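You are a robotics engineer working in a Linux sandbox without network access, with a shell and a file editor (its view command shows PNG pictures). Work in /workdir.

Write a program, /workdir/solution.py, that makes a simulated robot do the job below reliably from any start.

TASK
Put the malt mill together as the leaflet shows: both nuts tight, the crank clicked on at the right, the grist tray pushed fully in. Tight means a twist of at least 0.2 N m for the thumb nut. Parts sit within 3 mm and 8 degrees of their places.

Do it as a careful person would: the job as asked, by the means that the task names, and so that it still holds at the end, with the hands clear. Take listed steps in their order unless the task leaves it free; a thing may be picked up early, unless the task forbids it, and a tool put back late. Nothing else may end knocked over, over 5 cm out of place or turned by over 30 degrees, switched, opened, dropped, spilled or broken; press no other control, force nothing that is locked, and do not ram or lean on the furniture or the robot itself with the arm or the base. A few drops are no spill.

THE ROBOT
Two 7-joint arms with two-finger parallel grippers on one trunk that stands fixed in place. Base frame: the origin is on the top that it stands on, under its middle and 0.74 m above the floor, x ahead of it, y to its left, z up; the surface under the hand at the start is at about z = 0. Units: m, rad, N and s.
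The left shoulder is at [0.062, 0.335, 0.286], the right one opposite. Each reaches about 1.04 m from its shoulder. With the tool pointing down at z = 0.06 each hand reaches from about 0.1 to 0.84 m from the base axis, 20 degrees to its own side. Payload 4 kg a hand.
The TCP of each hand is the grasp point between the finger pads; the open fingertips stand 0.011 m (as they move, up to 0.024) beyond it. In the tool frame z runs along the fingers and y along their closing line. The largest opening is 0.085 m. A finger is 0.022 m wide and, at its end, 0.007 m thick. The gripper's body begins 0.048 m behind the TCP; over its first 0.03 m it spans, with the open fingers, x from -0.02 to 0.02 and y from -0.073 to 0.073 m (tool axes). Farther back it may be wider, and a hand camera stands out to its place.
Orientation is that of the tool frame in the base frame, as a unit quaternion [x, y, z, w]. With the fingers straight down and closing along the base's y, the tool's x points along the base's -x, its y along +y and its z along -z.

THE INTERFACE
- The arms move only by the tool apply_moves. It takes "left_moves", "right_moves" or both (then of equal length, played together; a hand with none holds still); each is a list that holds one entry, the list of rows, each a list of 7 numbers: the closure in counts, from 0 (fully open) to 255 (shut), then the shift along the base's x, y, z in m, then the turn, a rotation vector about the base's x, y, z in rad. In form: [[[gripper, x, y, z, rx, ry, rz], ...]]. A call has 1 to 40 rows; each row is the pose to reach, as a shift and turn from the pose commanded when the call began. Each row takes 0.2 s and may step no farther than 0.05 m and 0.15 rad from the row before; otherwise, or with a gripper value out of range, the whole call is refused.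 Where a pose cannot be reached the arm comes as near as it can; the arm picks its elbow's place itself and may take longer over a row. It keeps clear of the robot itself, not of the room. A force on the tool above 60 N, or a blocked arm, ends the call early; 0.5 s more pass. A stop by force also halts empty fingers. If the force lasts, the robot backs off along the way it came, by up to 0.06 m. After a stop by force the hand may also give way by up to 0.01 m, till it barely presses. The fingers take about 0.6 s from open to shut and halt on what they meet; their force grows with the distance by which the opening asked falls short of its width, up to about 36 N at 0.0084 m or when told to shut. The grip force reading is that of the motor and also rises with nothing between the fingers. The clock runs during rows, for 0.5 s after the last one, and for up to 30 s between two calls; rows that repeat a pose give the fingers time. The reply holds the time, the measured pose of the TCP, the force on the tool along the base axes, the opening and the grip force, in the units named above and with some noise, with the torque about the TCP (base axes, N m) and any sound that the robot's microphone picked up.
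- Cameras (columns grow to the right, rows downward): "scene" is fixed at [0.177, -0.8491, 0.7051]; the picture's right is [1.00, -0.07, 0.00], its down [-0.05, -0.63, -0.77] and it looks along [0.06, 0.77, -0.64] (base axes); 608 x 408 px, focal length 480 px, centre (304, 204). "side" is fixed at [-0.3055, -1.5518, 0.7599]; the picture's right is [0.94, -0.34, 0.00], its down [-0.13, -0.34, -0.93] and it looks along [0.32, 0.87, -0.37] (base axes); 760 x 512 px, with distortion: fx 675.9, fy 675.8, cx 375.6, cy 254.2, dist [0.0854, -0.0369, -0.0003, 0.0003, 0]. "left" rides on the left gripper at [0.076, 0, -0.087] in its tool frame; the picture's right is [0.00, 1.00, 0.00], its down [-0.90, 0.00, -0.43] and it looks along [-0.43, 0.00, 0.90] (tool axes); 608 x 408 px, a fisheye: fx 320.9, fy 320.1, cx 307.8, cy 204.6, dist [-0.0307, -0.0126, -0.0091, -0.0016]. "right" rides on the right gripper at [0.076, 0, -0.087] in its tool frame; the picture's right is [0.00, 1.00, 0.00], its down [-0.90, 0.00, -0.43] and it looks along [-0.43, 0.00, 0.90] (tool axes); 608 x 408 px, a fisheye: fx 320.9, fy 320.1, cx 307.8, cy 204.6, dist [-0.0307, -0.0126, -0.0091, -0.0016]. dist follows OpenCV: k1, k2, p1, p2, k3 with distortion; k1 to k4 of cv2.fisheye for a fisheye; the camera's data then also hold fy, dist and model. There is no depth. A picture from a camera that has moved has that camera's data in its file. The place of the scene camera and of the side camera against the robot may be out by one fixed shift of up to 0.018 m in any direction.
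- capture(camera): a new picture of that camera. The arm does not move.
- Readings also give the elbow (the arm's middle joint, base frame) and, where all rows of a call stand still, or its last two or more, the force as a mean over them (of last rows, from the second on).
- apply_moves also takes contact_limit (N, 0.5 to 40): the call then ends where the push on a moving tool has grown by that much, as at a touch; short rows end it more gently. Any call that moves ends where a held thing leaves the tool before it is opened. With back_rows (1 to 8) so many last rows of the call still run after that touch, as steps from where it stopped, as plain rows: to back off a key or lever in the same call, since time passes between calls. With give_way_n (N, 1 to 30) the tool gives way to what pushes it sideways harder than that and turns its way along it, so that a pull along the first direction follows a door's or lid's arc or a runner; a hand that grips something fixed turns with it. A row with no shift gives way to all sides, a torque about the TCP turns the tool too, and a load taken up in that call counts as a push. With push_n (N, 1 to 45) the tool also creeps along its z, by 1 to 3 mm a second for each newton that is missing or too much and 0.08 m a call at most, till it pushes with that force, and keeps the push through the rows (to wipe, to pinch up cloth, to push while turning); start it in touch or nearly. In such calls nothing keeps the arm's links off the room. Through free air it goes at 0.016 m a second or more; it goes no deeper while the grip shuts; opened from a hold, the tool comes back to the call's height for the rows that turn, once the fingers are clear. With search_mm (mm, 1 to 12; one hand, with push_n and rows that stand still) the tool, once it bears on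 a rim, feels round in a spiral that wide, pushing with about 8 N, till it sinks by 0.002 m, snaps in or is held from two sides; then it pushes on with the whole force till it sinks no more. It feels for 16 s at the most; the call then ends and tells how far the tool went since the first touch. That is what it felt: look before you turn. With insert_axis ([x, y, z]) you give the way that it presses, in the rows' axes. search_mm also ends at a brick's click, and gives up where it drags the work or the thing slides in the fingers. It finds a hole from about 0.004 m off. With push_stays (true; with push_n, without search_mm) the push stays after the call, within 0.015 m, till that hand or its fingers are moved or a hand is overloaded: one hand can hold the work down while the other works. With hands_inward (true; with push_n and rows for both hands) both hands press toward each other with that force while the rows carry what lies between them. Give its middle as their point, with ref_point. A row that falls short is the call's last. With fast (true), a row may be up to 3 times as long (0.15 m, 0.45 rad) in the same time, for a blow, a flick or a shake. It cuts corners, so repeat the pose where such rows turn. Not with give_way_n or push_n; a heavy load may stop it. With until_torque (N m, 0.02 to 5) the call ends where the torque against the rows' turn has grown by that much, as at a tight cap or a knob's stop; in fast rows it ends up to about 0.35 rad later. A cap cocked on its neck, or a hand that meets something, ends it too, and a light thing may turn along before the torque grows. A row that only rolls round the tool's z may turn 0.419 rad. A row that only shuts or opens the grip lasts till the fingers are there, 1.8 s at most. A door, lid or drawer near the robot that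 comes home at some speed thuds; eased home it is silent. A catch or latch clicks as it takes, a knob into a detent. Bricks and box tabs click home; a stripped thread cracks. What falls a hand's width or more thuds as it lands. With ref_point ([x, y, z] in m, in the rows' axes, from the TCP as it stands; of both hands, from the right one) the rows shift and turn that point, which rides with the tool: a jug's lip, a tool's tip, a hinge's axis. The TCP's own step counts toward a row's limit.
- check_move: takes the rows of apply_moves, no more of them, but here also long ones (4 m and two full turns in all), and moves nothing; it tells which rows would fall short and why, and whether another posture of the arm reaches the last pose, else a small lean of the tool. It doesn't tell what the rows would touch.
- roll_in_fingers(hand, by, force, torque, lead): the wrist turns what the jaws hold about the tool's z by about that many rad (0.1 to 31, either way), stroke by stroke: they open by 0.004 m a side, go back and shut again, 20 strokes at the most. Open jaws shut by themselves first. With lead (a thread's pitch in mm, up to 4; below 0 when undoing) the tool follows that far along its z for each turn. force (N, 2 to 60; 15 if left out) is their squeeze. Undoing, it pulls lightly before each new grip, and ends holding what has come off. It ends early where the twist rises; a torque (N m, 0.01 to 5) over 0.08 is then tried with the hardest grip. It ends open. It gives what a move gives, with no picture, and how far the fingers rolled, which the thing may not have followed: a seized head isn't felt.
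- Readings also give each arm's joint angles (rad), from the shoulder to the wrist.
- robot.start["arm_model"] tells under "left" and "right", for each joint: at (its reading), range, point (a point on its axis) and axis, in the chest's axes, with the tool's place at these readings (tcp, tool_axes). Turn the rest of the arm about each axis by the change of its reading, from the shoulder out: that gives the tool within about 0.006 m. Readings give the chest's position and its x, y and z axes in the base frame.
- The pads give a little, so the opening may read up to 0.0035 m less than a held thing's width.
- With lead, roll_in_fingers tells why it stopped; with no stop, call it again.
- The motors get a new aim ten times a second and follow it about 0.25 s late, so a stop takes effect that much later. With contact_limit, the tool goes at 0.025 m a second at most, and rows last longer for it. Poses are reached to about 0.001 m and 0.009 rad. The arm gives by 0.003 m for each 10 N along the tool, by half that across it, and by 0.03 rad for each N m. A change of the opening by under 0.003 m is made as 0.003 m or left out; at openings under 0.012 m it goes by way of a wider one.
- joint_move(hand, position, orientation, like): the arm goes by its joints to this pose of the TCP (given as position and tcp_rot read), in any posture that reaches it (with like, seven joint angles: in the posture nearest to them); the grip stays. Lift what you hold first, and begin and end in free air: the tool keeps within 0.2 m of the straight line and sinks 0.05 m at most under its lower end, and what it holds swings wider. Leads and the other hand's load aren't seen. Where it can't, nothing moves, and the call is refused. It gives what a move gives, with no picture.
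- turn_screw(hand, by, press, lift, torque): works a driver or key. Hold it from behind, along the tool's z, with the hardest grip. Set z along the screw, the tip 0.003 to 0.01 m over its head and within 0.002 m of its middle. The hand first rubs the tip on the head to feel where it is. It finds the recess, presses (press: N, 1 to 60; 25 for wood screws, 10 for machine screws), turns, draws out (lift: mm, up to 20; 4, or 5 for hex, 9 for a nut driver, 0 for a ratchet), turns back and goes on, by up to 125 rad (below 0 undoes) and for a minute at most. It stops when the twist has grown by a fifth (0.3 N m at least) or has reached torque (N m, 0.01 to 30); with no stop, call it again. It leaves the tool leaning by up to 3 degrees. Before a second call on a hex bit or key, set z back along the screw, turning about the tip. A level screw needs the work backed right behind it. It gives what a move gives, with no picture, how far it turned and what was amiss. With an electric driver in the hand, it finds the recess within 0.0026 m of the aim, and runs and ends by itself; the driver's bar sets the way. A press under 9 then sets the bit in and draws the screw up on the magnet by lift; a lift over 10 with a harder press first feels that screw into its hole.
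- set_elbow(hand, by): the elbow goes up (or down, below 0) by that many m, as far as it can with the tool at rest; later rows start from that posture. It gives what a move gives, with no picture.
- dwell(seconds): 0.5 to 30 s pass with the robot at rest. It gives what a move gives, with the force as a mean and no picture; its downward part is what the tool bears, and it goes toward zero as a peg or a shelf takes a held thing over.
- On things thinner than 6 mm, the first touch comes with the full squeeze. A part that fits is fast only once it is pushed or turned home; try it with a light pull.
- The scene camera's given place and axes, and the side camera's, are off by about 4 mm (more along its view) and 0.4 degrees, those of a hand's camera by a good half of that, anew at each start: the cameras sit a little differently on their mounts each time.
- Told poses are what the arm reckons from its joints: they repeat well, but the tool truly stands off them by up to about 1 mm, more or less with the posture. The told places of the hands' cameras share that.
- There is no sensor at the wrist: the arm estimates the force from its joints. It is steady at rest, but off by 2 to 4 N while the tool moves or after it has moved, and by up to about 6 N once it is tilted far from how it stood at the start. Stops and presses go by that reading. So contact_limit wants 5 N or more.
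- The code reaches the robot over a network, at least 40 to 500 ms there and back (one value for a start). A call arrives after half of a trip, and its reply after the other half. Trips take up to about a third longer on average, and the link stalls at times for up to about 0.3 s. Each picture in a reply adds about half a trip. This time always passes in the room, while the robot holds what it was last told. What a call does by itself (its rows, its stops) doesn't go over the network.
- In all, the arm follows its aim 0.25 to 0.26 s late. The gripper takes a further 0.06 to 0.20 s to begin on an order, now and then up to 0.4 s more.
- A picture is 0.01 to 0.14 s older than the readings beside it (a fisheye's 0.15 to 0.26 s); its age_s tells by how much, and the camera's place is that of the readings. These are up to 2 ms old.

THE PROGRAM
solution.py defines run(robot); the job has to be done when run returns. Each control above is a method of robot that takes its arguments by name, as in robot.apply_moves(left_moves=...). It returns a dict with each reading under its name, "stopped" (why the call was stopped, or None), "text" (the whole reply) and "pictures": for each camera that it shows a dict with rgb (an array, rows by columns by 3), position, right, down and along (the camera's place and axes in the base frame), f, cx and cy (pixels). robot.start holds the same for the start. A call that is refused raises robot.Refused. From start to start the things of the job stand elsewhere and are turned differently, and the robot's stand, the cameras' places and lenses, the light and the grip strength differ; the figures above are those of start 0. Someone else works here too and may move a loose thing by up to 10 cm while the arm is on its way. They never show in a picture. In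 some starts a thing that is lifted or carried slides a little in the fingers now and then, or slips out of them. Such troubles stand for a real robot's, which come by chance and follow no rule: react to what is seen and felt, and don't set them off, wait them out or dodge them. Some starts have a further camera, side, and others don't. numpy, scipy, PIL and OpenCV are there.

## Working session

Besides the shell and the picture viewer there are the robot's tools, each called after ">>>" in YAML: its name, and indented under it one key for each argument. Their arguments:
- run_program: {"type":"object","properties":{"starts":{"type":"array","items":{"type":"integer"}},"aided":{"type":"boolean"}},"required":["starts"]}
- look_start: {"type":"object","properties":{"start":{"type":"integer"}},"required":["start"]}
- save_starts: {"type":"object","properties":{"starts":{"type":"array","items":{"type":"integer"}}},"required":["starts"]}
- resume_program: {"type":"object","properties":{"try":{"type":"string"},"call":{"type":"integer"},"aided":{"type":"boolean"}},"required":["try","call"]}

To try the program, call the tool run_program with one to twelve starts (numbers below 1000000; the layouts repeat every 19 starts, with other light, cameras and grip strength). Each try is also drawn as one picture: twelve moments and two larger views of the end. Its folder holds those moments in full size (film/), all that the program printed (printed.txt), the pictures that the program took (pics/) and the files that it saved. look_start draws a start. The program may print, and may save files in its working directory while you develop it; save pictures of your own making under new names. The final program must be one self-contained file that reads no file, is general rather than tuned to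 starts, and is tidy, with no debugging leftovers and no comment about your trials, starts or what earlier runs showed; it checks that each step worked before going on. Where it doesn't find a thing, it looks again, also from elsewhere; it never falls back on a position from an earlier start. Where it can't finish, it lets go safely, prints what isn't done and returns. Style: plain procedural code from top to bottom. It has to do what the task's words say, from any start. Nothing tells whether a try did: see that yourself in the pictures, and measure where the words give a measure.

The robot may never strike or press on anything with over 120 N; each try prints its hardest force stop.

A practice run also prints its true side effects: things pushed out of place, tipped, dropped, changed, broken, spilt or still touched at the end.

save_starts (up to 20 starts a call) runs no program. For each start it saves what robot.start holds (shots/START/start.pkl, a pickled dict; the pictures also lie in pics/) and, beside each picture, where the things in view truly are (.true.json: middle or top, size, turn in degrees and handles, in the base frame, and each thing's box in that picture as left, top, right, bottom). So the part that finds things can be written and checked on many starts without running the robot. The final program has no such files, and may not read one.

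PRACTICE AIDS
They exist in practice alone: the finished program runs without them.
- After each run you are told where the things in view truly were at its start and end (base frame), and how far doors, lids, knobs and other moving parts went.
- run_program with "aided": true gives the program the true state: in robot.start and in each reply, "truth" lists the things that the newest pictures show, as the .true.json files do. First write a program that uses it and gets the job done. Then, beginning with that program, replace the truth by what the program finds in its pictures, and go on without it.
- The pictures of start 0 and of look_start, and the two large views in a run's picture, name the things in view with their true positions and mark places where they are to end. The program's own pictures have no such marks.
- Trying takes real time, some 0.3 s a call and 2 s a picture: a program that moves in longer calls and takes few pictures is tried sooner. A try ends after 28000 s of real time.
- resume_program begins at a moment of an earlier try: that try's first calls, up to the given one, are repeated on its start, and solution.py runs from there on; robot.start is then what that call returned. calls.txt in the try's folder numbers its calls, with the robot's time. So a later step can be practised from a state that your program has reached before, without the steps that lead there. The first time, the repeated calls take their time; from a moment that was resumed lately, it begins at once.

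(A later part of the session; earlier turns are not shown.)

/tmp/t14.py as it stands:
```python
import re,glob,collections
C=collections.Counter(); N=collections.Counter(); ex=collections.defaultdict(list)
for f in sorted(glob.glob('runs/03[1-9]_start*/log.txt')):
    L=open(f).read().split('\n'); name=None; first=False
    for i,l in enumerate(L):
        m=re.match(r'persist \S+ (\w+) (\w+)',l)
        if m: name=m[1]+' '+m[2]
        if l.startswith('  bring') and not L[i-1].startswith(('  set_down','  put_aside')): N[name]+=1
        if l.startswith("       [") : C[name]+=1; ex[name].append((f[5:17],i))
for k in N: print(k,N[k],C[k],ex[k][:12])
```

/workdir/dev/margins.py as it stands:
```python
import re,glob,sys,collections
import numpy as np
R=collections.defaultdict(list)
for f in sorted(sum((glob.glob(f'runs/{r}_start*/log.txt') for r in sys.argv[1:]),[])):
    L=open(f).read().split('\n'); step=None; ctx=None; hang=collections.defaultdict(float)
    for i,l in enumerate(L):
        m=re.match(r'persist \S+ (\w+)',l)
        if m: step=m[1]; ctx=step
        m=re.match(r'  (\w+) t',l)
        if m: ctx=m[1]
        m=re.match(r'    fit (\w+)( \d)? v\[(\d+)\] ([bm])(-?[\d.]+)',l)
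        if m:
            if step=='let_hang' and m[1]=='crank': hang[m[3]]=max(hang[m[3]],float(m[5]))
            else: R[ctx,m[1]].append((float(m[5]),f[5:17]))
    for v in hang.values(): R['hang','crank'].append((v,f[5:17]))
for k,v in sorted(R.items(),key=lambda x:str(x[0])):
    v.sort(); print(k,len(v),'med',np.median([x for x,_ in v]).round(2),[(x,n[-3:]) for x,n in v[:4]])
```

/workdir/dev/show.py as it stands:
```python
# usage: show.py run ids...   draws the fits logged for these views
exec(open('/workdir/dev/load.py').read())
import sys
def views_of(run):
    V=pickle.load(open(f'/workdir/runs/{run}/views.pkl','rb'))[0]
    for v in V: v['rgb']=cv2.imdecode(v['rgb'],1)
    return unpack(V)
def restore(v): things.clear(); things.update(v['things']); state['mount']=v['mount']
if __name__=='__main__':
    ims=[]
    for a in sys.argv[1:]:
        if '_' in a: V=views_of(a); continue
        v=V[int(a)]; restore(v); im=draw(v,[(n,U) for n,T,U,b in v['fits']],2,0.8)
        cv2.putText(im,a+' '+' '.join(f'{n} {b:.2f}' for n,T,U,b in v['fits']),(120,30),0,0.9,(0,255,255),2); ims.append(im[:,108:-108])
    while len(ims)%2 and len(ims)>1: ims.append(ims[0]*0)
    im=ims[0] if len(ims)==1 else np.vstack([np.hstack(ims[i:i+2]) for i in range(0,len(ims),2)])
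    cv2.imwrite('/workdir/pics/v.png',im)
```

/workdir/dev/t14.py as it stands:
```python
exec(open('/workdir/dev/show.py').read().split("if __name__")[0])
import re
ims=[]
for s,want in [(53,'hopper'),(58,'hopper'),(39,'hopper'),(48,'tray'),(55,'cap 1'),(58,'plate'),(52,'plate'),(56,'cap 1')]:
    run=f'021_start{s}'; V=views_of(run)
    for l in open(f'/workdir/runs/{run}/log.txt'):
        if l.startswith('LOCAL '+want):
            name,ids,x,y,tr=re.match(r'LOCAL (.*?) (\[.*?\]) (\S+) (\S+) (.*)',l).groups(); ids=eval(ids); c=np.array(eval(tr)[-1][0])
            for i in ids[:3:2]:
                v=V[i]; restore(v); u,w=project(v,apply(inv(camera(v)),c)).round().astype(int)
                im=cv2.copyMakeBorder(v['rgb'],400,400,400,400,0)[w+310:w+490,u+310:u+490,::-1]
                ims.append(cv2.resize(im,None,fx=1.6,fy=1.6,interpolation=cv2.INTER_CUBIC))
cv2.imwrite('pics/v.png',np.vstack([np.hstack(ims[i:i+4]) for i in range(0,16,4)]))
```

>>> run_program:
  starts: [221,222,223,224,225,226,227,228,229,230,231,232]

```text
start 221: the program ran to its end; ended at 1109 s after 496 calls; force stops 0; side effects: none; picture: runs/046_start221/film.png
truly, at the start (base frame, m): fluted roller middle [0.396, -0.241, 0.023], turned 180.0 degrees; crush plate middle [0.215, -0.11, 0.032], turned -90.0 degrees; bearing cap middle [0.084, 0.175, 0.006], turned -137.0 degrees; bearing cap middle [0.241, 0.038, 0.006], turned -96.0 degrees; hopper middle [0.443, 0.32, 0.042], turned 137.0 degrees; finger guard middle [0.284, 0.382, 0.014], turned -176.0 degrees; grist tray middle [0.301, -0.335, 0.02], turned 85.0 degrees; thumb nut middle [0.263, 0.225, 0.007], turned 105.0 degrees; thumb nut middle [0.394, 0.167, 0.007], turned -13.0 degrees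; crank middle [0.224, -0.226, 0.011], turned -16.0 degrees; leaflet middle [0.557, -0.045, 0.133], turned -89.0 degrees
truly, at the end (base frame, m): fluted roller middle [0.347, 0.01, 0.092], turned 180.0 degrees; crush plate middle [0.368, 0.02, 0.096], turned -90.0 degrees; bearing cap middle [0.347, 0.06, 0.104], turned -90.0 degrees; bearing cap middle [0.347, -0.02, 0.104], turned -90.0 degrees; hopper middle [0.368, 0.021, 0.152], turned -90.0 degrees; finger guard middle [0.368, 0.02, 0.188], turned 90.0 degrees; grist tray middle [0.335, 0.02, 0.024], turned -90.0 degrees; thumb nut middle [0.326, 0.06, 0.117], turned 59.0 degrees; thumb nut middle [0.326, -0.02, 0.117], turned 90.0 degrees; crank middle [0.348, -0.067, 0.062], turned 0.0 degrees; stop end middle [0.22, -0.545, 0.019], turned -90.0 degrees; drilled pipe middle [0.342, -0.544, 0.017], turned -90.0 degrees; stop end middle [0.22, -0.495, 0.019], turned -90.0 degrees; drilled pipe middle [0.342, -0.494, 0.017], turned -90.0 degrees; stop end middle [0.22, -0.445, 0.019], turned -90.0 degrees; four-way tee middle [0.382, -0.72, 0.022], turned -90.0 degrees
crank: it slipped out of the fingers
tray: it slipped out of the fingers
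The mill is put together.

start 222: the program ran to its end; ended at 926 s after 395 calls; force stops 0; side effects: none; picture: runs/046_start222/film.png
truly, at the start (base frame, m): fluted roller middle [0.446, -0.291, 0.023], turned 180.0 degrees; crush plate middle [0.265, -0.16, 0.032], turned -90.0 degrees; bearing cap middle [0.293, 0.077, 0.006], turned 155.0 degrees; bearing cap middle [0.143, -0.015, 0.006], turned -150.0 degrees; hopper middle [0.433, 0.32, 0.042], turned 111.0 degrees; finger guard middle [0.165, 0.217, 0.014], turned 165.0 degrees; grist tray middle [0.321, -0.404, 0.02], turned -175.0 degrees; thumb nut middle [0.325, 0.167, 0.007], turned -10.0 degrees; thumb nut middle [0.43, 0.099, 0.007], turned 105.0 degrees; crank middle [0.233, -0.273, 0.011], turned 32.0 degrees; leaflet middle [0.622, 0.036, 0.133], turned -88.0 degrees; drilled pipe middle [0.392, -0.494, 0.017], turned -90.0 degrees; drilled pipe middle [0.392, -0.544, 0.017], turned -90.0 degrees; stop end middle [0.27, -0.495, 0.019], turned -90.0 degrees
truly, at the end (base frame, m): fluted roller middle [0.397, -0.04, 0.092], turned -180.0 degrees; crush plate middle [0.418, -0.03, 0.096], turned -90.0 degrees; bearing cap middle [0.397, 0.009, 0.104], turned -90.0 degrees; bearing cap middle [0.397, -0.069, 0.104], turned 90.0 degrees; hopper middle [0.418, -0.03, 0.152], turned -90.0 degrees; finger guard middle [0.419, -0.031, 0.188], turned 90.0 degrees; grist tray middle [0.385, -0.029, 0.024], turned -90.0 degrees; thumb nut middle [0.376, -0.07, 0.117], turned 162.0 degrees; thumb nut middle [0.376, 0.01, 0.117], turned 40.0 degrees; crank middle [0.398, -0.117, 0.062], turned 0.0 degrees; stop end middle [0.27, -0.595, 0.019], turned -90.0 degrees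; stop end middle [0.27, -0.545, 0.019], turned -90.0 degrees; stop end middle [0.27, -0.495, 0.019], turned -90.0 degrees; drilled pipe middle [0.392, -0.594, 0.017], turned -90.0 degrees; drilled pipe middle [0.392, -0.544, 0.017], turned -90.0 degrees; drilled pipe middle [0.392, -0.494, 0.017], turned -90.0 degrees
The mill is put together.

start 223: the program ran to its end; ended at 978 s after 468 calls; force stops 0; side effects: none; picture: runs/046_start223/film.png
truly, at the start (base frame, m): fluted roller middle [0.446, -0.191, 0.023], turned 180.0 degrees; crush plate middle [0.265, -0.06, 0.032], turned -90.0 degrees; bearing cap middle [0.275, 0.093, 0.006], turned 23.0 degrees; bearing cap middle [0.443, -0.067, 0.006], turned -149.0 degrees; hopper middle [0.544, 0.43, 0.042], turned 8.0 degrees; finger guard middle [0.118, 0.158, 0.014], turned -162.0 degrees; grist tray middle [0.247, -0.301, 0.02], turned 147.0 degrees; thumb nut middle [0.321, 0.282, 0.007], turned 83.0 degrees; thumb nut middle [0.347, 0.209, 0.007], turned -58.0 degrees; crank middle [0.324, -0.162, 0.011], turned 17.0 degrees; leaflet middle [0.626, 0.052, 0.133], turned -92.0 degrees; drilled pipe middle [0.392, -0.394, 0.017], turned -90.0 degrees; stop end middle [0.27, -0.395, 0.019], turned -90.0 degrees; drilled pipe middle [0.392, -0.444, 0.017], turned -90.0 degrees; stop end middle [0.27, -0.445, 0.019], turned -90.0 degrees
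truly, at the end (base frame, m): fluted roller middle [0.397, 0.059, 0.092], turned -180.0 degrees; crush plate middle [0.418, 0.07, 0.096], turned 90.0 degrees; bearing cap middle [0.397, 0.029, 0.104], turned 90.0 degrees; bearing cap middle [0.397, 0.11, 0.104], turned 90.0 degrees; hopper middle [0.418, 0.071, 0.152], turned -90.0 degrees; finger guard middle [0.418, 0.071, 0.188], turned 90.0 degrees; grist tray middle [0.385, 0.07, 0.024], turned -89.0 degrees; thumb nut middle [0.376, 0.03, 0.117], turned -177.0 degrees; thumb nut middle [0.376, 0.11, 0.117], turned -156.0 degrees; crank middle [0.397, -0.018, 0.062], turned 0.0 degrees; stop end middle [0.27, -0.495, 0.019], turned -90.0 degrees; stop end middle [0.27, -0.445, 0.019], turned -90.0 degrees; drilled pipe middle [0.392, -0.494, 0.017], turned -90.0 degrees; four-way tee middle [0.432, -0.67, 0.022], turned -90.0 degrees; stop end middle [0.27, -0.395, 0.019], turned -90.0 degrees; drilled pipe middle [0.392, -0.444, 0.017], turned -90.0 degrees
nut 1: it slipped out of the fingers
nut 1: the fingers did not close on it as they should
The mill is put together.

start 224: the program ran to its end; ended at 954 s after 429 calls; force stops 0; side effects: none; picture: runs/046_start224/film.png
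truly, at the start (base frame, m): fluted roller middle [0.446, -0.191, 0.023], turned 180.0 degrees; crush plate middle [0.265, -0.06, 0.032], turned -90.0 degrees; bearing cap middle [0.288, 0.092, 0.006], turned 1.0 degrees; bearing cap middle [0.346, 0.184, 0.006], turned 110.0 degrees; hopper middle [0.488, 0.426, 0.042], turned 31.0 degrees; finger guard middle [0.313, 0.342, 0.014], turned 20.0 degrees; grist tray middle [0.267, -0.223, 0.02], turned -131.0 degrees; thumb nut middle [0.173, 0.253, 0.007], turned 86.0 degrees; thumb nut middle [0.123, 0.141, 0.007], turned 27.0 degrees; crank middle [0.36, -0.11, 0.011], turned 4.0 degrees; leaflet middle [0.587, 0.105, 0.133], turned -94.0 degrees; drilled pipe middle [0.392, -0.394, 0.017], turned -90.0 degrees; stop end middle [0.27, -0.395, 0.019], turned -90.0 degrees; drilled pipe middle [0.392, -0.444, 0.017], turned -90.0 degrees
truly, at the end (base frame, m): fluted roller middle [0.397, 0.06, 0.092], turned -180.0 degrees; crush plate middle [0.418, 0.07, 0.096], turned -90.0 degrees; bearing cap middle [0.397, 0.11, 0.104], turned -90.0 degrees; bearing cap middle [0.397, 0.029, 0.104], turned -90.0 degrees; hopper middle [0.418, 0.07, 0.152], turned -90.0 degrees; finger guard middle [0.419, 0.07, 0.188], turned -90.0 degrees; grist tray middle [0.385, 0.07, 0.024], turned -90.0 degrees; thumb nut middle [0.376, 0.11, 0.117], turned 43.0 degrees; thumb nut middle [0.376, 0.03, 0.117], turned -36.0 degrees; crank middle [0.398, -0.017, 0.062], turned 0.0 degrees; stop end middle [0.27, -0.495, 0.019], turned -90.0 degrees; stop end middle [0.27, -0.445, 0.019], turned -90.0 degrees; drilled pipe middle [0.392, -0.494, 0.017], turned -90.0 degrees; four-way tee middle [0.432, -0.67, 0.022], turned -90.0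 degrees; stop end middle [0.27, -0.395, 0.019], turned -90.0 degrees; drilled pipe middle [0.392, -0.444, 0.017], turned -90.0 degrees
nut 2: the fingers did not close on it as they should
The mill is put together.

start 225: the program ran to its end; ended at 1151 s after 513 calls; force stops 0; side effects: none; picture: runs/046_start225/film.png
truly, at the start (base frame, m): fluted roller middle [0.446, -0.291, 0.023], turned 180.0 degrees; crush plate middle [0.265, -0.16, 0.032], turned -90.0 degrees; bearing cap middle [0.484, 0.178, 0.006], turned 84.0 degrees; bearing cap middle [0.231, -0.085, 0.006], turned 4.0 degrees; hopper middle [0.339, 0.288, 0.042], turned -4.0 degrees; finger guard middle [0.203, 0.104, 0.014], turned -7.0 degrees; grist tray middle [0.203, -0.382, 0.02], turned -85.0 degrees; thumb nut middle [0.277, 0.022, 0.007], turned -57.0 degrees; thumb nut middle [0.302, -0.037, 0.007], turned 0.0 degrees; crank middle [0.297, -0.273, 0.011], turned 5.0 degrees; leaflet middle [0.591, -0.118, 0.133], turned -87.0 degrees; drilled pipe middle [0.392, -0.494, 0.017], turned -90.0 degrees; drilled pipe middle [0.392, -0.544, 0.017], turned -90.0 degrees; stop end middle [0.27, -0.495, 0.019], turned -90.0 degrees
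truly, at the end (base frame, m): fluted roller middle [0.397, -0.041, 0.092], turned 180.0 degrees; crush plate middle [0.418, -0.03, 0.096], turned -90.0 degrees; bearing cap middle [0.397, 0.01, 0.104], turned 90.0 degrees; bearing cap middle [0.397, -0.07, 0.104], turned 90.0 degrees; hopper middle [0.417, -0.03, 0.152], turned -90.0 degrees; finger guard middle [0.418, -0.03, 0.188], turned 90.0 degrees; grist tray middle [0.385, -0.03, 0.024], turned -90.0 degrees; thumb nut middle [0.376, 0.01, 0.117], turned -105.0 degrees; thumb nut middle [0.376, -0.07, 0.117], turned -2.0 degrees; crank middle [0.399, -0.118, 0.062], turned 0.0 degrees; stop end middle [0.27, -0.595, 0.019], turned -90.0 degrees; stop end middle [0.27, -0.545, 0.019], turned -90.0 degrees; stop end middle [0.27, -0.495, 0.019], turned -90.0 degrees; drilled pipe middle [0.392, -0.594, 0.017], turned -90.0 degrees; drilled pipe middle [0.392, -0.544, 0.017], turned -90.0 degrees; drilled pipe middle [0.392, -0.494, 0.017], turned -90.0 degrees
guard: it slipped out of the fingers
crank: the fingers did not close on it as they should
The mill is put together.

start 226: the program ran to its end; ended at 1018 s after 437 calls; force stops 0; side effects: none; picture: runs/046_start226/film.png
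truly, at the start (base frame, m): fluted roller middle [0.446, -0.291, 0.023], turned 180.0 degrees; crush plate middle [0.265, -0.16, 0.032], turned -90.0 degrees; bearing cap middle [0.258, 0.04, 0.006], turned -18.0 degrees; bearing cap middle [0.412, -0.168, 0.006], turned -8.0 degrees; hopper middle [0.515, 0.263, 0.042], turned 129.0 degrees; finger guard middle [0.178, 0.164, 0.014], turned 160.0 degrees; grist tray middle [0.273, -0.396, 0.02], turned 127.0 degrees; thumb nut middle [0.224, -0.025, 0.007], turned -38.0 degrees; thumb nut middle [0.357, 0.074, 0.007], turned 9.0 degrees; crank middle [0.182, -0.23, 0.011], turned 34.0 degrees; drilled pipe middle [0.392, -0.494, 0.017], turned -90.0 degrees; leaflet middle [0.612, -0.043, 0.133], turned -90.0 degrees; drilled pipe middle [0.392, -0.544, 0.017], turned -90.0 degrees; stop end middle [0.27, -0.495, 0.019], turned -90.0 degrees; drilled pipe middle [0.392, -0.594, 0.017], turned -90.0 degrees; stop end middle [0.27, -0.545, 0.019], turned -90.0 degrees
truly, at the end (base frame, m): fluted roller middle [0.397, -0.04, 0.092], turned 180.0 degrees; crush plate middle [0.418, -0.03, 0.096], turned -90.0 degrees; bearing cap middle [0.397, 0.01, 0.104], turned 90.0 degrees; bearing cap middle [0.397, -0.07, 0.104], turned -90.0 degrees; hopper middle [0.418, -0.031, 0.152], turned -90.0 degrees; finger guard middle [0.417, -0.032, 0.188], turned 90.0 degrees; grist tray middle [0.385, -0.032, 0.024], turned -90.0 degrees; thumb nut middle [0.376, -0.07, 0.117], turned -81.0 degrees; thumb nut middle [0.376, 0.01, 0.117], turned -33.0 degrees; crank middle [0.397, -0.117, 0.062], turned 1.0 degrees; stop end middle [0.27, -0.595, 0.019], turned -90.0 degrees; stop end middle [0.27, -0.545, 0.019],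 turned -90.0 degrees; stop end middle [0.27, -0.495, 0.019], turned -90.0 degrees; drilled pipe middle [0.392, -0.594, 0.017], turned -90.0 degrees; drilled pipe middle [0.392, -0.544, 0.017], turned -90.0 degrees; drilled pipe middle [0.392, -0.494, 0.017], turned -90.0 degrees
hopper: it is not where it was
The mill is put together.

start 227: the program ran to its end; ended at 971 s after 386 calls; force stops 0; side effects: none; picture: runs/046_start227/film.png
truly, at the start (base frame, m): fluted roller middle [0.396, -0.341, 0.023], turned 180.0 degrees; crush plate middle [0.215, -0.21, 0.032], turned -90.0 degrees; bearing cap middle [0.17, -0.116, 0.006], turned -74.0 degrees; bearing cap middle [0.353, -0.21, 0.006], turned -14.0 degrees; hopper middle [0.474, 0.253, 0.042], turned 120.0 degrees; finger guard middle [0.296, 0.112, 0.014], turned 102.0 degrees; grist tray middle [0.339, -0.451, 0.02], turned -88.0 degrees; thumb nut middle [0.229, -0.035, 0.007], turned -178.0 degrees; thumb nut middle [0.201, 0.061, 0.007], turned -169.0 degrees; crank middle [0.25, -0.32, 0.011], turned 9.0 degrees; leaflet middle [0.571, -0.103, 0.133], turned -91.0 degrees; drilled pipe middle [0.342, -0.544, 0.017], turned -90.0 degrees; drilled pipe middle [0.342, -0.594, 0.017], turned -90.0 degrees; stop end middle [0.22, -0.545, 0.019], turned -90.0 degrees; drilled pipe middle [0.342, -0.644, 0.017], turned -90.0 degrees; stop end middle [0.22, -0.595, 0.019], turned -90.0 degrees
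truly, at the end (base frame, m): fluted roller middle [0.347, -0.09, 0.092], turned 180.0 degrees; crush plate middle [0.368, -0.08, 0.096], turned -90.0 degrees; bearing cap middle [0.347, -0.12, 0.104], turned -89.0 degrees; bearing cap middle [0.347, -0.04, 0.104], turned -90.0 degrees; hopper middle [0.369, -0.08, 0.152], turned -90.0 degrees; finger guard middle [0.369, -0.081, 0.188], turned 90.0 degrees; grist tray middle [0.335, -0.081, 0.024], turned -90.0 degrees; thumb nut middle [0.326, -0.04, 0.117], turned 138.0 degrees; thumb nut middle [0.326, -0.12, 0.117], turned 26.0 degrees; crank middle [0.346, -0.167, 0.062], turned 179.0 degrees; stop end middle [0.22, -0.595, 0.019], turned -90.0 degrees; stop end middle [0.22, -0.645, 0.019], turned -90.0 degrees; stop end middle [0.22, -0.545, 0.019], turned -90.0 degrees; drilled pipe middle [0.342, -0.594, 0.017], turned -90.0 degrees; drilled pipe middle [0.342, -0.644, 0.017], turned -90.0 degrees; drilled pipe middle [0.342, -0.544, 0.017], turned -90.0 degrees
The mill is put together.

start 228: the program ran to its end; ended at 837 s after 383 calls; force stops 0; side effects: none; picture: runs/046_start228/film.png
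truly, at the start (base frame, m): fluted roller middle [0.446, -0.291, 0.023], turned 180.0 degrees; crush plate middle [0.265, -0.16, 0.032], turned -90.0 degrees; bearing cap middle [0.197, -0.031, 0.006], turned -168.0 degrees; bearing cap middle [0.251, 0.018, 0.006], turned 22.0 degrees; hopper middle [0.47, 0.311, 0.042], turned 47.0 degrees; finger guard middle [0.159, 0.21, 0.014], turned -167.0 degrees; grist tray middle [0.298, -0.414, 0.02], turned -94.0 degrees; thumb nut middle [0.271, 0.09, 0.007], turned 48.0 degrees; thumb nut middle [0.381, 0.106, 0.007], turned 142.0 degrees; crank middle [0.431, -0.155, 0.011], turned 18.0 degrees; leaflet middle [0.593, 0.008, 0.133], turned -89.0 degrees; drilled pipe middle [0.392, -0.494, 0.017], turned -90.0 degrees; stop end middle [0.27, -0.495, 0.019], turned -90.0 degrees; drilled pipe middle [0.392, -0.544, 0.017], turned -90.0 degrees; stop end middle [0.27, -0.545, 0.019], turned -90.0 degrees; drilled pipe middle [0.392, -0.594, 0.017], turned -90.0 degrees
truly, at the end (base frame, m): fluted roller middle [0.397, -0.04, 0.092], turned 180.0 degrees; crush plate middle [0.418, -0.03, 0.096], turned -90.0 degrees; bearing cap middle [0.397, -0.071, 0.104], turned -90.0 degrees; bearing cap middle [0.397, 0.01, 0.104], turned 90.0 degrees; hopper middle [0.419, -0.03, 0.152], turned -90.0 degrees; finger guard middle [0.418, -0.03, 0.188], turned 90.0 degrees; grist tray middle [0.385, -0.031, 0.024], turned -90.0 degrees; thumb nut middle [0.376, -0.07, 0.117], turned 4.0 degrees; thumb nut middle [0.376, 0.01, 0.117], turned -45.0 degrees; crank middle [0.396, -0.117, 0.062], turned 180.0 degrees; stop end middle [0.27, -0.595, 0.019], turned -90.0 degrees; stop end middle [0.27, -0.545, 0.019], turned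 -90.0 degrees; stop end middle [0.27, -0.495, 0.019], turned -90.0 degrees; drilled pipe middle [0.392, -0.594, 0.017], turned -90.0 degrees; drilled pipe middle [0.392, -0.544, 0.017], turned -90.0 degrees; drilled pipe middle [0.392, -0.494, 0.017], turned -90.0 degrees
The mill is put together.

start 229: the program ran to its end; ended at 1201 s after 552 calls; force stops 0; side effects: none; picture: runs/046_start229/film.png
truly, at the start (base frame, m): fluted roller middle [0.446, -0.191, 0.023], turned 180.0 degrees; crush plate middle [0.265, -0.06, 0.032], turned -90.0 degrees; bearing cap middle [0.196, -0.03, 0.006], turned 91.0 degrees; bearing cap middle [0.374, 0.226, 0.006], turned -82.0 degrees; hopper middle [0.356, 0.406, 0.042], turned -50.0 degrees; finger guard middle [0.083, 0.179, 0.014], turned 36.0 degrees; grist tray middle [0.375, -0.202, 0.02], turned 5.0 degrees; thumb nut middle [0.311, 0.236, 0.007], turned 88.0 degrees; thumb nut middle [0.266, 0.05, 0.007], turned 137.0 degrees; crank middle [0.243, -0.161, 0.011], turned 9.0 degrees; drilled pipe middle [0.392, -0.394, 0.017], turned -90.0 degrees; stop end middle [0.27, -0.395, 0.019], turned -90.0 degrees; drilled pipe middle [0.392, -0.444, 0.017], turned -90.0 degrees; leaflet middle [0.602, 0.117, 0.133], turned -96.0 degrees; stop end middle [0.27, -0.445, 0.019], turned -90.0 degrees; drilled pipe middle [0.392, -0.494, 0.017], turned -90.0 degrees
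truly, at the end (base frame, m): fluted roller middle [0.397, 0.06, 0.092], turned -180.0 degrees; crush plate middle [0.418, 0.07, 0.096], turned 90.0 degrees; bearing cap middle [0.397, 0.03, 0.104], turned 90.0 degrees; bearing cap middle [0.397, 0.109, 0.104], turned 90.0 degrees; hopper middle [0.418, 0.07, 0.152], turned 90.0 degrees; finger guard middle [0.419, 0.07, 0.188], turned -90.0 degrees; grist tray middle [0.385, 0.071, 0.024], turned -90.0 degrees; thumb nut middle [0.376, 0.11, 0.117], turned 79.0 degrees; thumb nut middle [0.376, 0.03, 0.117], turned 87.0 degrees; crank middle [0.396, -0.017, 0.062], turned 180.0 degrees; stop end middle [0.27, -0.495, 0.019], turned -90.0 degrees; stop end middle [0.27, -0.445, 0.019], turned -90.0 degrees; drilled pipe middle [0.392, -0.494, 0.017], turned -90.0 degrees; four-way tee middle [0.432, -0.67, 0.022], turned -90.0 degrees; stop end middle [0.27, -0.395, 0.019], turned -90.0 degrees; drilled pipe middle [0.392, -0.444, 0.017], turned -90.0 degrees
nut 1: it slipped out of the fingers
nut 1: it is not where it was
crank: it slipped out of the fingers
The mill is put together.

start 230: the program ran to its end; ended at 904 s after 438 calls; force stops 0; side effects: none; picture: runs/046_start230/film.png
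truly, at the start (base frame, m): fluted roller middle [0.446, -0.241, 0.023], turned 180.0 degrees; crush plate middle [0.265, -0.11, 0.032], turned -90.0 degrees; bearing cap middle [0.201, 0.318, 0.006], turned -90.0 degrees; bearing cap middle [0.246, -0.013, 0.006], turned 35.0 degrees; hopper middle [0.558, 0.267, 0.042], turned -107.0 degrees; finger guard middle [0.401, 0.287, 0.014], turned -4.0 degrees; grist tray middle [0.275, -0.331, 0.02], turned -65.0 degrees; thumb nut middle [0.31, 0.153, 0.007], turned 130.0 degrees; thumb nut middle [0.455, 0.136, 0.007], turned -57.0 degrees; crank middle [0.36, -0.166, 0.011], turned -15.0 degrees; leaflet middle [0.626, -0.049, 0.133], turned -93.0 degrees
truly, at the end (base frame, m): fluted roller middle [0.397, 0.01, 0.092], turned 180.0 degrees; crush plate middle [0.418, 0.02, 0.096], turned -90.0 degrees; bearing cap middle [0.398, 0.06, 0.104], turned 91.0 degrees; bearing cap middle [0.397, -0.02, 0.104], turned -89.0 degrees; hopper middle [0.418, 0.02, 0.152], turned 89.0 degrees; finger guard middle [0.417, 0.021, 0.188], turned -91.0 degrees; grist tray middle [0.385, 0.02, 0.024], turned -90.0 degrees; thumb nut middle [0.376, 0.06, 0.117], turned 82.0 degrees; thumb nut middle [0.376, -0.02, 0.117], turned 113.0 degrees; crank middle [0.398, -0.067, 0.062], turned 0.0 degrees; stop end middle [0.27, -0.545, 0.019], turned -90.0 degrees; stop end middle [0.27, -0.495, 0.019], turned -90.0 degrees; drilled pipe middle [0.392, -0.544, 0.017], turned -90.0 degrees; stop end middle [0.27, -0.445, 0.019], turned -90.0 degrees; drilled pipe middle [0.392, -0.494, 0.017], turned -90.0 degrees; drilled pipe middle [0.392, -0.444, 0.017], turned -90.0 degrees
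cap 1: the fingers did not close on it as they should
The mill is put together.

start 231: the program ran to its end; ended at 889 s after 388 calls; force stops 0; side effects: none; picture: runs/046_start231/film.png
truly, at the start (base frame, m): fluted roller middle [0.446, -0.191, 0.023], turned 180.0 degrees; crush plate middle [0.265, -0.06, 0.032], turned -90.0 degrees; bearing cap middle [0.238, 0.262, 0.006], turned 134.0 degrees; bearing cap middle [0.37, 0.183, 0.006], turned -63.0 degrees; hopper middle [0.154, 0.153, 0.042], turned 96.0 degrees; finger guard middle [0.343, 0.421, 0.014], turned -50.0 degrees; grist tray middle [0.359, -0.278, 0.02], turned 9.0 degrees; thumb nut middle [0.454, 0.288, 0.007], turned 103.0 degrees; thumb nut middle [0.395, 0.26, 0.007], turned 33.0 degrees; crank middle [0.183, -0.058, 0.011], turned -34.0 degrees; leaflet middle [0.601, 0.015, 0.133], turned -91.0 degrees; drilled pipe middle [0.392, -0.394, 0.017], turned -90.0 degrees; stop end middle [0.27, -0.395, 0.019], turned -90.0 degrees; drilled pipe middle [0.392, -0.444, 0.017], turned -90.0 degrees
truly, at the end (base frame, m): fluted roller middle [0.397, 0.06, 0.092], turned 180.0 degrees; crush plate middle [0.418, 0.07, 0.096], turned 90.0 degrees; bearing cap middle [0.397, 0.03, 0.104], turned 90.0 degrees; bearing cap middle [0.398, 0.11, 0.104], turned 90.0 degrees; hopper middle [0.418, 0.07, 0.152], turned 90.0 degrees; finger guard middle [0.418, 0.07, 0.188], turned -90.0 degrees; grist tray middle [0.385, 0.07, 0.024], turned -89.0 degrees; thumb nut middle [0.376, 0.03, 0.117], turned 58.0 degrees; thumb nut middle [0.376, 0.11, 0.117], turned -156.0 degrees; crank middle [0.395, -0.017, 0.062], turned 180.0 degrees; stop end middle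 [0.27, -0.495, 0.019], turned -90.0 degrees; stop end middle [0.27, -0.445, 0.019], turned -90.0 degrees; drilled pipe middle [0.392, -0.494, 0.017], turned -90.0 degrees; four-way tee middle [0.431, -0.67, 0.022], turned -90.0 degrees; stop end middle [0.27, -0.395, 0.019], turned -90.0 degrees; drilled pipe middle [0.392, -0.444, 0.017], turned -90.0 degrees
The mill is put together.

start 232: the program ran to its end; ended at 991 s after 414 calls; force stops 0; side effects: none; picture: runs/046_start232/film.png
truly, at the start (base frame, m): fluted roller middle [0.446, -0.191, 0.023], turned 180.0 degrees; crush plate middle [0.265, -0.06, 0.032], turned -90.0 degrees; bearing cap middle [0.558, 0.366, 0.006], turned -8.0 degrees; bearing cap middle [0.36, -0.038, 0.006], turned 75.0 degrees; hopper middle [0.309, 0.163, 0.042], turned -170.0 degrees; finger guard middle [0.186, 0.432, 0.014], turned -76.0 degrees; grist tray middle [0.119, -0.121, 0.02], turned -175.0 degrees; thumb nut middle [0.215, 0.259, 0.007], turned -90.0 degrees; thumb nut middle [0.157, 0.159, 0.007], turned -87.0 degrees; crank middle [0.34, -0.164, 0.011], turned -22.0 degrees; leaflet middle [0.628, -0.009, 0.133], turned -88.0 degrees
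truly, at the end (base frame, m): fluted roller middle [0.397, 0.06, 0.092], turned 180.0 degrees; crush plate middle [0.418, 0.07, 0.096], turned -90.0 degrees; bearing cap middle [0.397, 0.109, 0.104], turned 90.0 degrees; bearing cap middle [0.397, 0.03, 0.104], turned -90.0 degrees; hopper middle [0.418, 0.07, 0.152], turned -90.0 degrees; finger guard middle [0.418, 0.07, 0.188], turned -90.0 degrees; grist tray middle [0.385, 0.071, 0.024], turned -90.0 degrees; thumb nut middle [0.376, 0.03, 0.117], turned -134.0 degrees; thumb nut middle [0.376, 0.11, 0.117], turned -130.0 degrees; crank middle [0.397, -0.017, 0.062], turned 1.0 degrees; stop end middle [0.27, -0.495, 0.019], turned -90.0 degrees; stop end middle [0.27, -0.445, 0.019], turned -90.0 degrees; drilled pipe middle [0.392, -0.494, 0.017], turned -90.0 degrees; four-way tee middle [0.431, -0.67, 0.022], turned -90.0 degrees; stop end middle [0.27, -0.395, 0.019], turned -90.0 degrees; drilled pipe middle [0.392, -0.444, 0.017], turned -90.0 degrees
cap 2: the fingers did not close on it as they should
The mill is put together.
```

```bash
cd /workdir; sed -i "s/runs\/03\[1-9\]_start/runs\/046_start/" /tmp/t14.py; python3 /tmp/t14.py; python3 dev/margins.py 046 | sed 's/np.float64//g'; for k in 224 230 232 225 223; do echo == $k; grep -B5 -A9 "did not close" runs/046_start$k/log.txt | cut -c1-190; done
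```

```text
lower_in roller 12 0 []
lower_in plate 12 0 []
lower_in cap 24 0 []
lower_in nut 26 0 []
lower_in hopper 12 0 []
lower_in guard 13 2 [('046_start226', 148), ('046_start230', 149)]
click_on crank 13 0 []
slide_in tray 16 5 [('046_start226', 255), ('046_start227', 216), ('046_start228', 219), ('046_start232', 254), ('046_start232', 260)]
('bring', 'cap') 26 med 0.68 [(0.53, '222'), (0.56, '229'), (0.61, '221'), (0.62, '223')]
('bring', 'crank') 12 med 0.48 [(0.37, '221'), (0.39, '228'), (0.45, '225'), (0.45, '229')]
('bring', 'frame') 140 med 0.54 [(0.0, '221'), (0.0, '223'), (0.0, '224'), (0.0, '224')]
('bring', 'guard') 12 med 0.57 [(0.49, '221'), (0.51, '232'), (0.53, '227'), (0.53, '229')]
('bring', 'hopper') 12 med 0.71 [(0.65, '227'), (0.68, '221'), (0.68, '225'), (0.69, '229')]
('bring', 'nut') 26 med 0.67 [(0.49, '222'), (0.55, '229'), (0.57, '226'), (0.6, '223')]
('bring', 'plate') 13 med 0.67 [(0.55, '221'), (0.63, '229'), (0.65, '225'), (0.65, '232')]
('bring', 'roller') 13 med 0.56 [(0.5, '227'), (0.52, '221'), (0.53, '229'), (0.54, '221')]
('bring', 'tray') 26 med 0.43 [(0.32, '226'), (0.34, '229'), (0.34, '232'), (0.36, '227')]
('check_seat', 'cap') 24 med 0.64 [(0.57, '229'), (0.58, '222'), (0.58, '223'), (0.59, '224')]
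('check_seat', 'frame') 132 med 0.56 [(0.49, '232'), (0.5, '221'), (0.5, '222'), (0.5, '229')]
('check_seat', 'guard') 12 med 0.44 [(0.32, '232'), (0.36, '229'), (0.38, '227'), (0.39, '221')]
('check_seat', 'hopper') 12 med 0.72 [(0.65, '225'), (0.65, '231'), (0.66, '232'), (0.68, '221')]
('check_seat', 'nut') 48 med 0.61 [(0.52, '222'), (0.54, '222'), (0.54, '231'), (0.55, '221')]
('check_seat', 'plate') 12 med 0.78 [(0.65, '229'), (0.7, '223'), (0.71, '221'), (0.71, '231')]
('check_seat', 'roller') 12 med 0.52 [(0.46, '229'), (0.48, '223'), (0.48, '227'), (0.49, '221')]
('check_seat', 'tray') 12 med 0.62 [(0.56, '231'), (0.57, '227'), (0.57, '228'), (0.6, '229')]
('hang', 'crank') 26 med 0.41 [(0.35, '231'), (0.36, '227'), (0.36, '228'), (0.36, '229')]
('look_over', 'frame') 12 med 0.49 [(0.41, '227'), (0.42, '231'), (0.44, '229'), (0.45, '228')]
('look_over', 'hopper') 12 med 0.62 [(0.54, '228'), (0.55, '232'), (0.57, '229'), (0.58, '231')]
('pick', 'cap') 26 med 0.74 [(0.56, '221'), (0.62, '231'), (0.64, '228'), (0.66, '228')]
('pick', 'crank') 15 med 0.49 [(0.41, '228'), (0.45, '221'), (0.45, '232'), (0.47, '227')]
('pick', 'guard') 13 med 0.5 [(0.45, '226'), (0.45, '228'), (0.46, '232'), (0.48, '229')]
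('pick', 'hopper') 13 med 0.62 [(0.1, '226'), (0.57, '222'), (0.6, '223'), (0.61, '221')]
('pick', 'nut') 30 med 0.7 [(0.15, '229'), (0.49, '229'), (0.5, '229'), (0.62, '225')]
('pick', 'plate') 12 med 0.7 [(0.45, '221'), (0.63, '225'), (0.67, '232'), (0.68, '226')]
('pick', 'roller') 12 med 0.41 [(0.36, '223'), (0.37, '232'), (0.38, '229'), (0.39, '231')]
('pick', 'tray') 18 med 0.54 [(0.45, '222'), (0.49, '228'), (0.51, '230'), (0.52, '224')]
('tighten', 'nut') 24 med 0.6 [(0.49, '229'), (0.55, '222'), (0.57, '223'), (0.57, '227')]
== 224
  take t457.3 nut 2
  choose nut 2 of 8 cpu 1.2 checks 2 ('right', 'lean', 0, 0, 'to', '(376.0,28.6,116.0)', 0)
  pick t457.3 nut 2 right cost 0.0 w25
    fit nut 2 v[30] b0.66 d(-1.4,1.8,0.0) r(0.0,0.0,0.0) at(121.4,141.6,0.0)
    apply t471.2 r p(121.8,142.8,26.4) F[-0.4, 1.3, -1.0] w42.8 q[ 1.2  0.8 -0.5  1.7  0.5  0.7 -0. ] {} 
PRINT nut 2: the fingers did not close on it as they should
  free_hand t472.9
  find_again t475.9 nut 2
    suspects [31, 32, 33, 34, 35, 36] ['(162,106,7)', '(433,51,13)', '(397,69,88)', '(457,-207,7)']
    closely [37, 38, 39] (162,106,7) 0.71 ('(161,108,7)', 0) cpu 6
    truth []
  take t549.5 nut 2
  choose nut 2 of 8 cpu 1.3 checks 2 ('right', 'lean', 0, 0, 'to', '(376.0,28.6,116.0)', 0)
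  pick t549.5 nut 2 right cost 0.0 w25
    fit nut 2 v[40] b0.68 d(0.1,0.1,0.0) r(0.0,0.0,0.0) at(160.8,108.4,0.0)
== 230
  take t182.9 cap 1
  choose cap 1 of 4 cpu 1.7 checks 2 ('right', 'lean', 11, 11, 'to', '(397.7,59.6,98.0)', 0)
  pick t182.9 cap 1 right cost 0.0 w62
    fit cap 1 v[18] b0.72 d(-1.3,0.2,0.0) r(0.0,0.0,0.4) at(200.5,317.7,0.0)
    apply t194.8 r p(201.0,315.3,20.9) F[-1.9, -0.5, 1.8] w76.3 q[ 1.2  1.  -0.3  1.2  0.3  0.7  0. ] {} 
PRINT cap 1: the fingers did not close on it as they should
  free_hand t196.4
  find_again t199.6 cap 1
    suspects [19, 20, 21, 22, 23, 24] ['(163,367,6)', '(256,-123,9)', '(425,-230,9)', '(398,20,87)']
    closely [25, 26, 27] (163,367,6) 0.75 ('(163,367,6)', 0) cpu 7
    truth []
  take t253.6 cap 1
  choose cap 1 of 4 cpu 2.1 checks 2 ('left', 'lean', 45, 45, 'to', '(397.7,59.6,98.0)', 0)
  pick t253.6 cap 1 left cost 0.1 w62
    fit cap 1 v[28] b0.74 d(-0.5,0.8,0.0) r(0.0,0.0,0.2) at(162.1,368.2,0.0)
== 232
  take t246.1 cap 2
  choose cap 2 of 2 cpu 1.5 checks 2 ('left', 'lean', 11, 11, 'to', '(397.3,28.6,98.0)', 0)
  pick t246.1 cap 2 left cost 0.0 w62
    fit cap 2 v[21] b0.75 d(0.7,-1.4,0.0) r(0.0,0.0,-0.2) at(360.6,-39.8,0.0)
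    apply t263.6 l p(360.2,-42.1,20.9) F[-0.5, -1.5, 1.5] w76.5 q[ 0.8  0.9 -0.4  1.6  0.6  0.9  0.4] {} 
PRINT cap 2: the fingers did not close on it as they should
  free_hand t265.6
  find_again t269.5 cap 2
    suspects [22, 23, 24, 25, 26, 27] ['(447,-59,6)', '(257,-66,9)', '(397,69,87)']
    closely [28, 29, 30] (447,-59,6) 0.7 ('(447,-59,6)', 0) cpu 7
    truth []
  take t330.1 cap 2
  choose cap 2 of 2 cpu 2.1 checks 2 ('right', 'lean', 0, 0, 'to', '(397.3,28.6,98.0)', 0)
  pick t330.1 cap 2 right cost 0.0 w62
    fit cap 2 v[31] b0.69 d(-0.1,-0.2,0.0) r(0.0,0.0,-0.1) at(447.0,-59.3,0.0)
== 225
  take t838.7 crank
  choose crank of 6 cpu 1.8 checks 2 ('right', 'lean', 11, 0, 'to', '(398.5,-84.5,91.5)', 11)
  pick t838.7 crank right cost 0.2 w21
    fit crank v[50] b0.48 d(0.4,-0.4,0.0) r(0.0,0.0,0.1) at(263.5,-245.5,10.9)
    apply t851.7 r p(330.7,-281.8,28.8) F[-0.7, 0.0, 0.7] w38.8 q[-0.1  0.6 -0.4  2.2  0.4  0.5  1.1] {} 
PRINT crank: the fingers did not close on it as they should
  free_hand t853.0
  find_again t856.0 crank
    suspects [51, 52, 53, 54, 55, 56] ['(309,-329,11)', '(320,-301,11)', '(467,57,11)', '(398,-29,154)']
    closely [57, 58, 59] (309,-329,11) 0.43 ('(306,-330,11)', 0) cpu 6
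    truth []
  take t925.6 crank
  choose crank of 6 cpu 0.9 checks 2 ('right', 'lean', 11, 0, 'to', '(398.5,-84.5,91.5)', 11)
  pick t925.6 crank right cost 0.2 w21
    fit crank v[60] b0.48 d(0.2,0.2,0.0) r(0.0,0.0,0.2) at(289.6,-290.0,10.9)
== 223
  take t348.2 nut 1
  choose nut 1 of 16 cpu 1.1 checks 2 ('left', 'lean', 0, 0, 'to', '(375.1,109.8,116.0)', 0)
  pick t348.2 nut 1 left cost 0.0 w25
    fit nut 1 v[35] b0.72 d(-0.3,-0.0,0.0) r(0.0,0.0,0.0) at(347.5,199.3,0.0)
    apply t364.8 l p(347.5,199.2,25.8) F[-0.5, 1.2, 0.0] w42.9 q[ 0.5  0.6  0.1  2.3 -0.3  0.3 -2. ] {} 
PRINT nut 1: the fingers did not close on it as they should
  free_hand t366.4
  find_again t378.4 nut 1
    suspects [36, 37, 38, 39, 40, 41] ['(412,177,7)', '(247,-55,12)', '(452,-224,12)', '(396,70,88)']
    closely [42, 43, 44] (412,177,7) 0.71 ('(411,177,7)', 0) cpu 6
    truth []
  take t442.1 nut 1
  choose nut 1 of 16 cpu 1.1 checks 2 ('left', 'lean', 11, 11, 'to', '(375.1,109.8,116.0)', 0)
  pick t442.1 nut 1 left cost 0.0 w25
    fit nut 1 v[45] b0.71 d(-0.1,0.1,0.0) r(0.0,0.0,0.0) at(411.1,176.8,0.0)
```

```bash
cd /workdir; for a in 046_start226:255 046_start227:216 046_start228:219 046_start232:254; do r=${a%:*}; n=${a#*:}; echo == $r; grep -m1 "parts" runs/$r/log.txt | grep -o "'frame': '[^']*'"; sed -n "$((n-13)),$((n+18))p" runs/$r/log.txt | grep -v "^  take\|width\|^       \[" | cut -c1-210 | sed '/push_home/,$d'; done
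```

```text
== 046_start226
'frame': '(396.8,-29.9)'
    fit crank v[53] b0.10 d(-0.1,0.1,0.7) r(-0.0,1.1,0.0) at(397.4,-84.8,91.7)
    fit crank v[53] b0.09 d(-0.2,0.2,0.7) r(-0.0,0.1,-0.0) at(397.4,-84.7,91.7)
persist t918.9 slide_in tray
  choose tray of 1 cpu 2.6 checks 2 ('right', 'lean', 11, 11, 'to', '(369.8,-29.8,10.0)', 0)
  pick t918.9 tray right cost 0.0 w8
    fit tray v[54] b0.60 d(0.9,1.0,0.0) r(0.0,0.0,-0.3) at(264.0,-401.7,0.0)
    apply t934.7 r p(314.3,-364.2,37.7) F[0.6, -0.7, -1.4] w27.5 q[-0.1  0.6 -0.2  2.3  0.5  0.5  0.2] {} 
  bring t937.8 right
    fit tray v[55] m0.32 d(-2.2,0.0,0.2) r(0.4,-1.3,0.9) at(300.7,-31.2,11.2)
    fit frame v[55] b0.00 d(0.0,0.0,0.0) r(0.0,0.0,0.0) at(396.8,-29.9,0.0)
    apply t952.2 r p(249.6,-29.4,47.3) F[-0.2, -0.2, -1.3] w8.0 q[ 0.6  0.7 -0.7  2.2  1.1  0.6  0.9] {} touch
    apply t969.5 r p(250.6,-28.7,45.4) F[-8.6, -0.6, -2.9] w8.0 q[ 0.6  0.7 -0.7  2.2  1.2  0.6  0.9] {'the right tool went since the first touch': [0.0008, 0.0008, -0.0021]} 
  bring t971.2 right
    fit tray v[56] m0.38 d(-2.0,0.7,3.2) r(0.1,-1.3,-0.8) at(301.0,-31.7,9.9)
    fit frame v[56] b0.00 d(0.0,0.0,0.0) r(0.0,0.0,0.0) at(396.8,-29.9,0.0)
    fit tray v[57] m0.43 d(-0.6,0.1,0.6) r(0.1,-0.3,-0.3) at(298.3,-31.3,9.3)
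    fit frame v[57] b0.00 d(0.0,0.0,0.0) r(0.0,0.0,0.0) at(396.8,-29.9,0.0)
    apply t984.9 r p(301.9,-31.6,49.8) F[-3.0, 3.1, -1.2] w8.0 q[ 0.5  0.7 -0.7  2.1  1.1  0.6  1.2] {} 
    apply t986.7 r p(302.5,-31.4,41.6) F[-1.1, 1.0, -0.6] w8.0 q[ 0.5  0.7 -0.7  2.1  1.1  0.6  1.1] {} touch
  release t986.7 right
== 046_start227
'frame': '(346.7,-81.0)'
    fit tray v[44] m0.52 d(-0.1,-0.4,1.2) r(-0.1,-0.0,0.3) at(292.3,120.6,28.5)
    fit frame v[44] b0.53 d(0.1,1.2,-0.4) r(0.0,0.0,0.1) at(346.8,-79.8,-0.4)
    apply t885.2 r p(292.8,121.1,37.4) F[-0.7, 1.1, -0.6] w59.2 q[ 1.1  0.8 -0.   1.6  0.   0.7 -1.1] {} touch
  release t885.2 right
  choose tray of 1 cpu 1.8 checks 2 ('right', 'lean', 11, 11, 'to', '(319.7,-81.0,10.0)', 0)
  pick t889.0 tray right cost 0.0 w8
    fit tray v[45] b0.54 d(0.3,1.6,0.0) r(0.0,0.0,0.4) at(292.6,121.6,0.0)
    apply t907.4 r p(230.5,121.4,38.2) F[-0.2, 1.2, 1.1] w28.4 q[ 0.9  0.8 -0.6  1.8  0.9  0.8  1.1] {} 
  bring t910.7 right
    fit tray v[46] m0.36 d(-1.9,1.2,1.6) r(0.2,-1.0,-0.3) at(250.5,-79.6,10.9)
    fit frame v[46] b0.00 d(0.0,0.0,0.0) r(0.0,0.0,0.0) at(346.7,-81.0,-0.0)
    apply t922.1 r p(201.1,-81.8,49.1) F[0.1, 1.5, -0.1] w7.9 q[ 0.9  0.5 -0.4  2.4  1.2  0.4  0.8] {} touch
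    apply t935.0 r p(281.1,-81.6,49.3) F[-1.2, 2.3, -1.5] w7.9 q[ 0.6  0.6 -0.5  2.3  1.1  0.4  1.1] {} 
    apply t936.9 r p(282.0,-81.5,42.8) F[0.0, 1.8, 0.0] w7.9 q[ 0.7  0.6 -0.4  2.3  1.2  0.4  1. ] {} touch
  release t936.9 right
== 046_start228
'frame': '(397.3,-29.5)'
    fit tray v[45] m0.54 d(0.0,0.3,-0.7) r(0.6,-0.2,0.1) at(198.4,-9.1,30.5)
    fit frame v[45] b0.60 d(-0.1,-1.0,-0.2) r(0.0,0.0,0.0) at(397.2,-30.5,-0.2)
    apply t760.2 r p(199.9,-10.7,38.4) F[1.1, -2.6, 1.3] w58.8 q[ 0.8  0.6 -0.2  2.2 -0.1  0.3 -1.7] {} touch
  release t760.2 right
  choose tray of 1 cpu 2.1 checks 2 ('right', 'lean', 11, 11, 'to', '(370.3,-29.5,10.0)', 0)
  pick t763.4 tray right cost 0.0 w8
    fit tray v[46] b0.65 d(2.3,-3.5,0.0) r(0.0,0.0,0.6) at(201.0,-12.2,0.0)
    apply t781.9 r p(156.6,31.4,37.8) F[2.4, 0.3, 1.8] w27.6 q[ 0.9  0.8 -0.7  2.   0.9  0.9  0.1] {} 
  bring t784.5 right
    fit tray v[47] m0.43 d(-0.6,-0.9,1.7) r(0.0,-1.3,0.6) at(299.6,-31.6,10.2)
    fit frame v[47] b0.00 d(0.0,0.0,0.0) r(0.0,0.0,0.0) at(397.3,-29.5,0.0)
    apply t793.2 r p(254.5,-30.3,49.2) F[1.2, 0.5, -1.2] w8.0 q[ 0.5  0.8 -0.9  2.2  1.2  0.8  0.9] {} touch
    apply t805.2 r p(334.7,-30.5,49.9) F[2.1, 0.1, 0.4] w8.0 q[ 0.4  0.8 -0.8  2.1  1.2  0.8  1. ] {'the right tool went since the first touch': [0.0802, -0.0002, 0.0011]} 
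    apply t806.8 r p(335.1,-30.5,41.6) F[1.4, 0.1, 2.5] w8.0 q[ 0.4  0.8 -0.8  2.1  1.3  0.8  1. ] {} touch
  release t806.8 right
== 046_start232
'frame': '(397.3,68.6)'
    fit crank v[53] b0.09 d(-0.1,0.1,-0.7) r(0.0,4.9,-0.0) at(396.6,13.7,91.6)
    fit crank v[53] b0.08 d(0.0,-0.0,-0.7) r(-0.0,0.3,0.0) at(396.6,13.5,91.5)
persist t872.1 slide_in tray
  choose tray of 1 cpu 2.6 checks 2 ('right', 'lean', 11, 11, 'to', '(370.3,68.6,10.0)', 0)
  pick t872.1 tray right cost 0.0 w8
    fit tray v[54] b0.54 d(0.1,1.8,0.0) r(0.0,0.0,0.5) at(119.5,-133.0,0.0)
    apply t892.1 r p(113.4,-70.8,38.0) F[1.3, -2.0, -0.6] w28.0 q[ 1.   0.6 -0.5  2.3  0.6  0.6 -0.4] {} 
  bring t895.4 right
    fit tray v[55] m0.34 d(-1.2,0.9,2.7) r(0.3,-6.2,-0.1) at(303.2,69.0,15.1)
    fit frame v[55] b0.00 d(0.0,0.0,0.0) r(0.0,0.0,0.0) at(397.3,68.6,-0.0)
    apply t905.4 r p(245.8,69.0,50.3) F[0.6, -1.4, -1.3] w8.0 q[ 0.6  0.8 -0.8  1.9  1.   0.9  1.1] {} touch
    apply t914.8 r p(252.5,66.6,53.3) F[1.4, 0.2, -1.6] w8.0 q[ 0.6  0.8 -0.8  1.9  1.   0.8  1.1] {'the right tool went since the first touch': [0.0065, -0.0025, 0.003]} stopped in row 2 (right hand): it sank 
  bring t916.8 right
    fit tray v[56] m0.38 d(1.7,0.2,-1.6) r(0.5,2.0,-0.1) at(294.9,65.3,9.8)
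    fit frame v[56] b0.00 d(0.0,0.0,0.0) r(0.0,0.0,0.0) at(397.3,68.6,-0.0)
    apply t925.2 r p(252.2,65.7,48.7) F[0.1, -1.5, 0.2] w8.0 q[ 0.7  0.8 -0.8  1.9  1.   0.8  1.1] {} touch
    apply t942.6 r p(252.8,66.8,50.1) F[-7.2, -2.0, -3.0] w8.0 q[ 0.7  0.8 -0.8  1.9  1.   0.8  1.1] {'the right tool went since the first touch': [0.0008, 0.0003, 0.0004]} 
  bring t944.5 right
    fit tray v[57] m0.43 d(-1.3,0.1,0.7) r(-0.4,0.2,-0.7) at(299.0,72.6,9.8)
    fit frame v[57] b0.00 d(0.0,0.0,0.0) r(0.0,0.0,0.0) at(397.3,68.6,-0.0)
    apply t954.9 r p(305.3,70.6,49.8) F[1.6, -2.4, 0.5] w8.0 q[ 0.6  0.9 -0.8  1.8  1.   0.9  1.2] {} 
    apply t956.8 r p(306.1,71.4,42.6) F[1.8, -1.6, 2.5] w8.0 q[ 0.6  0.9 -0.8  1.8  1.   0.8  1.2] {} touch
  release t956.8 right
```

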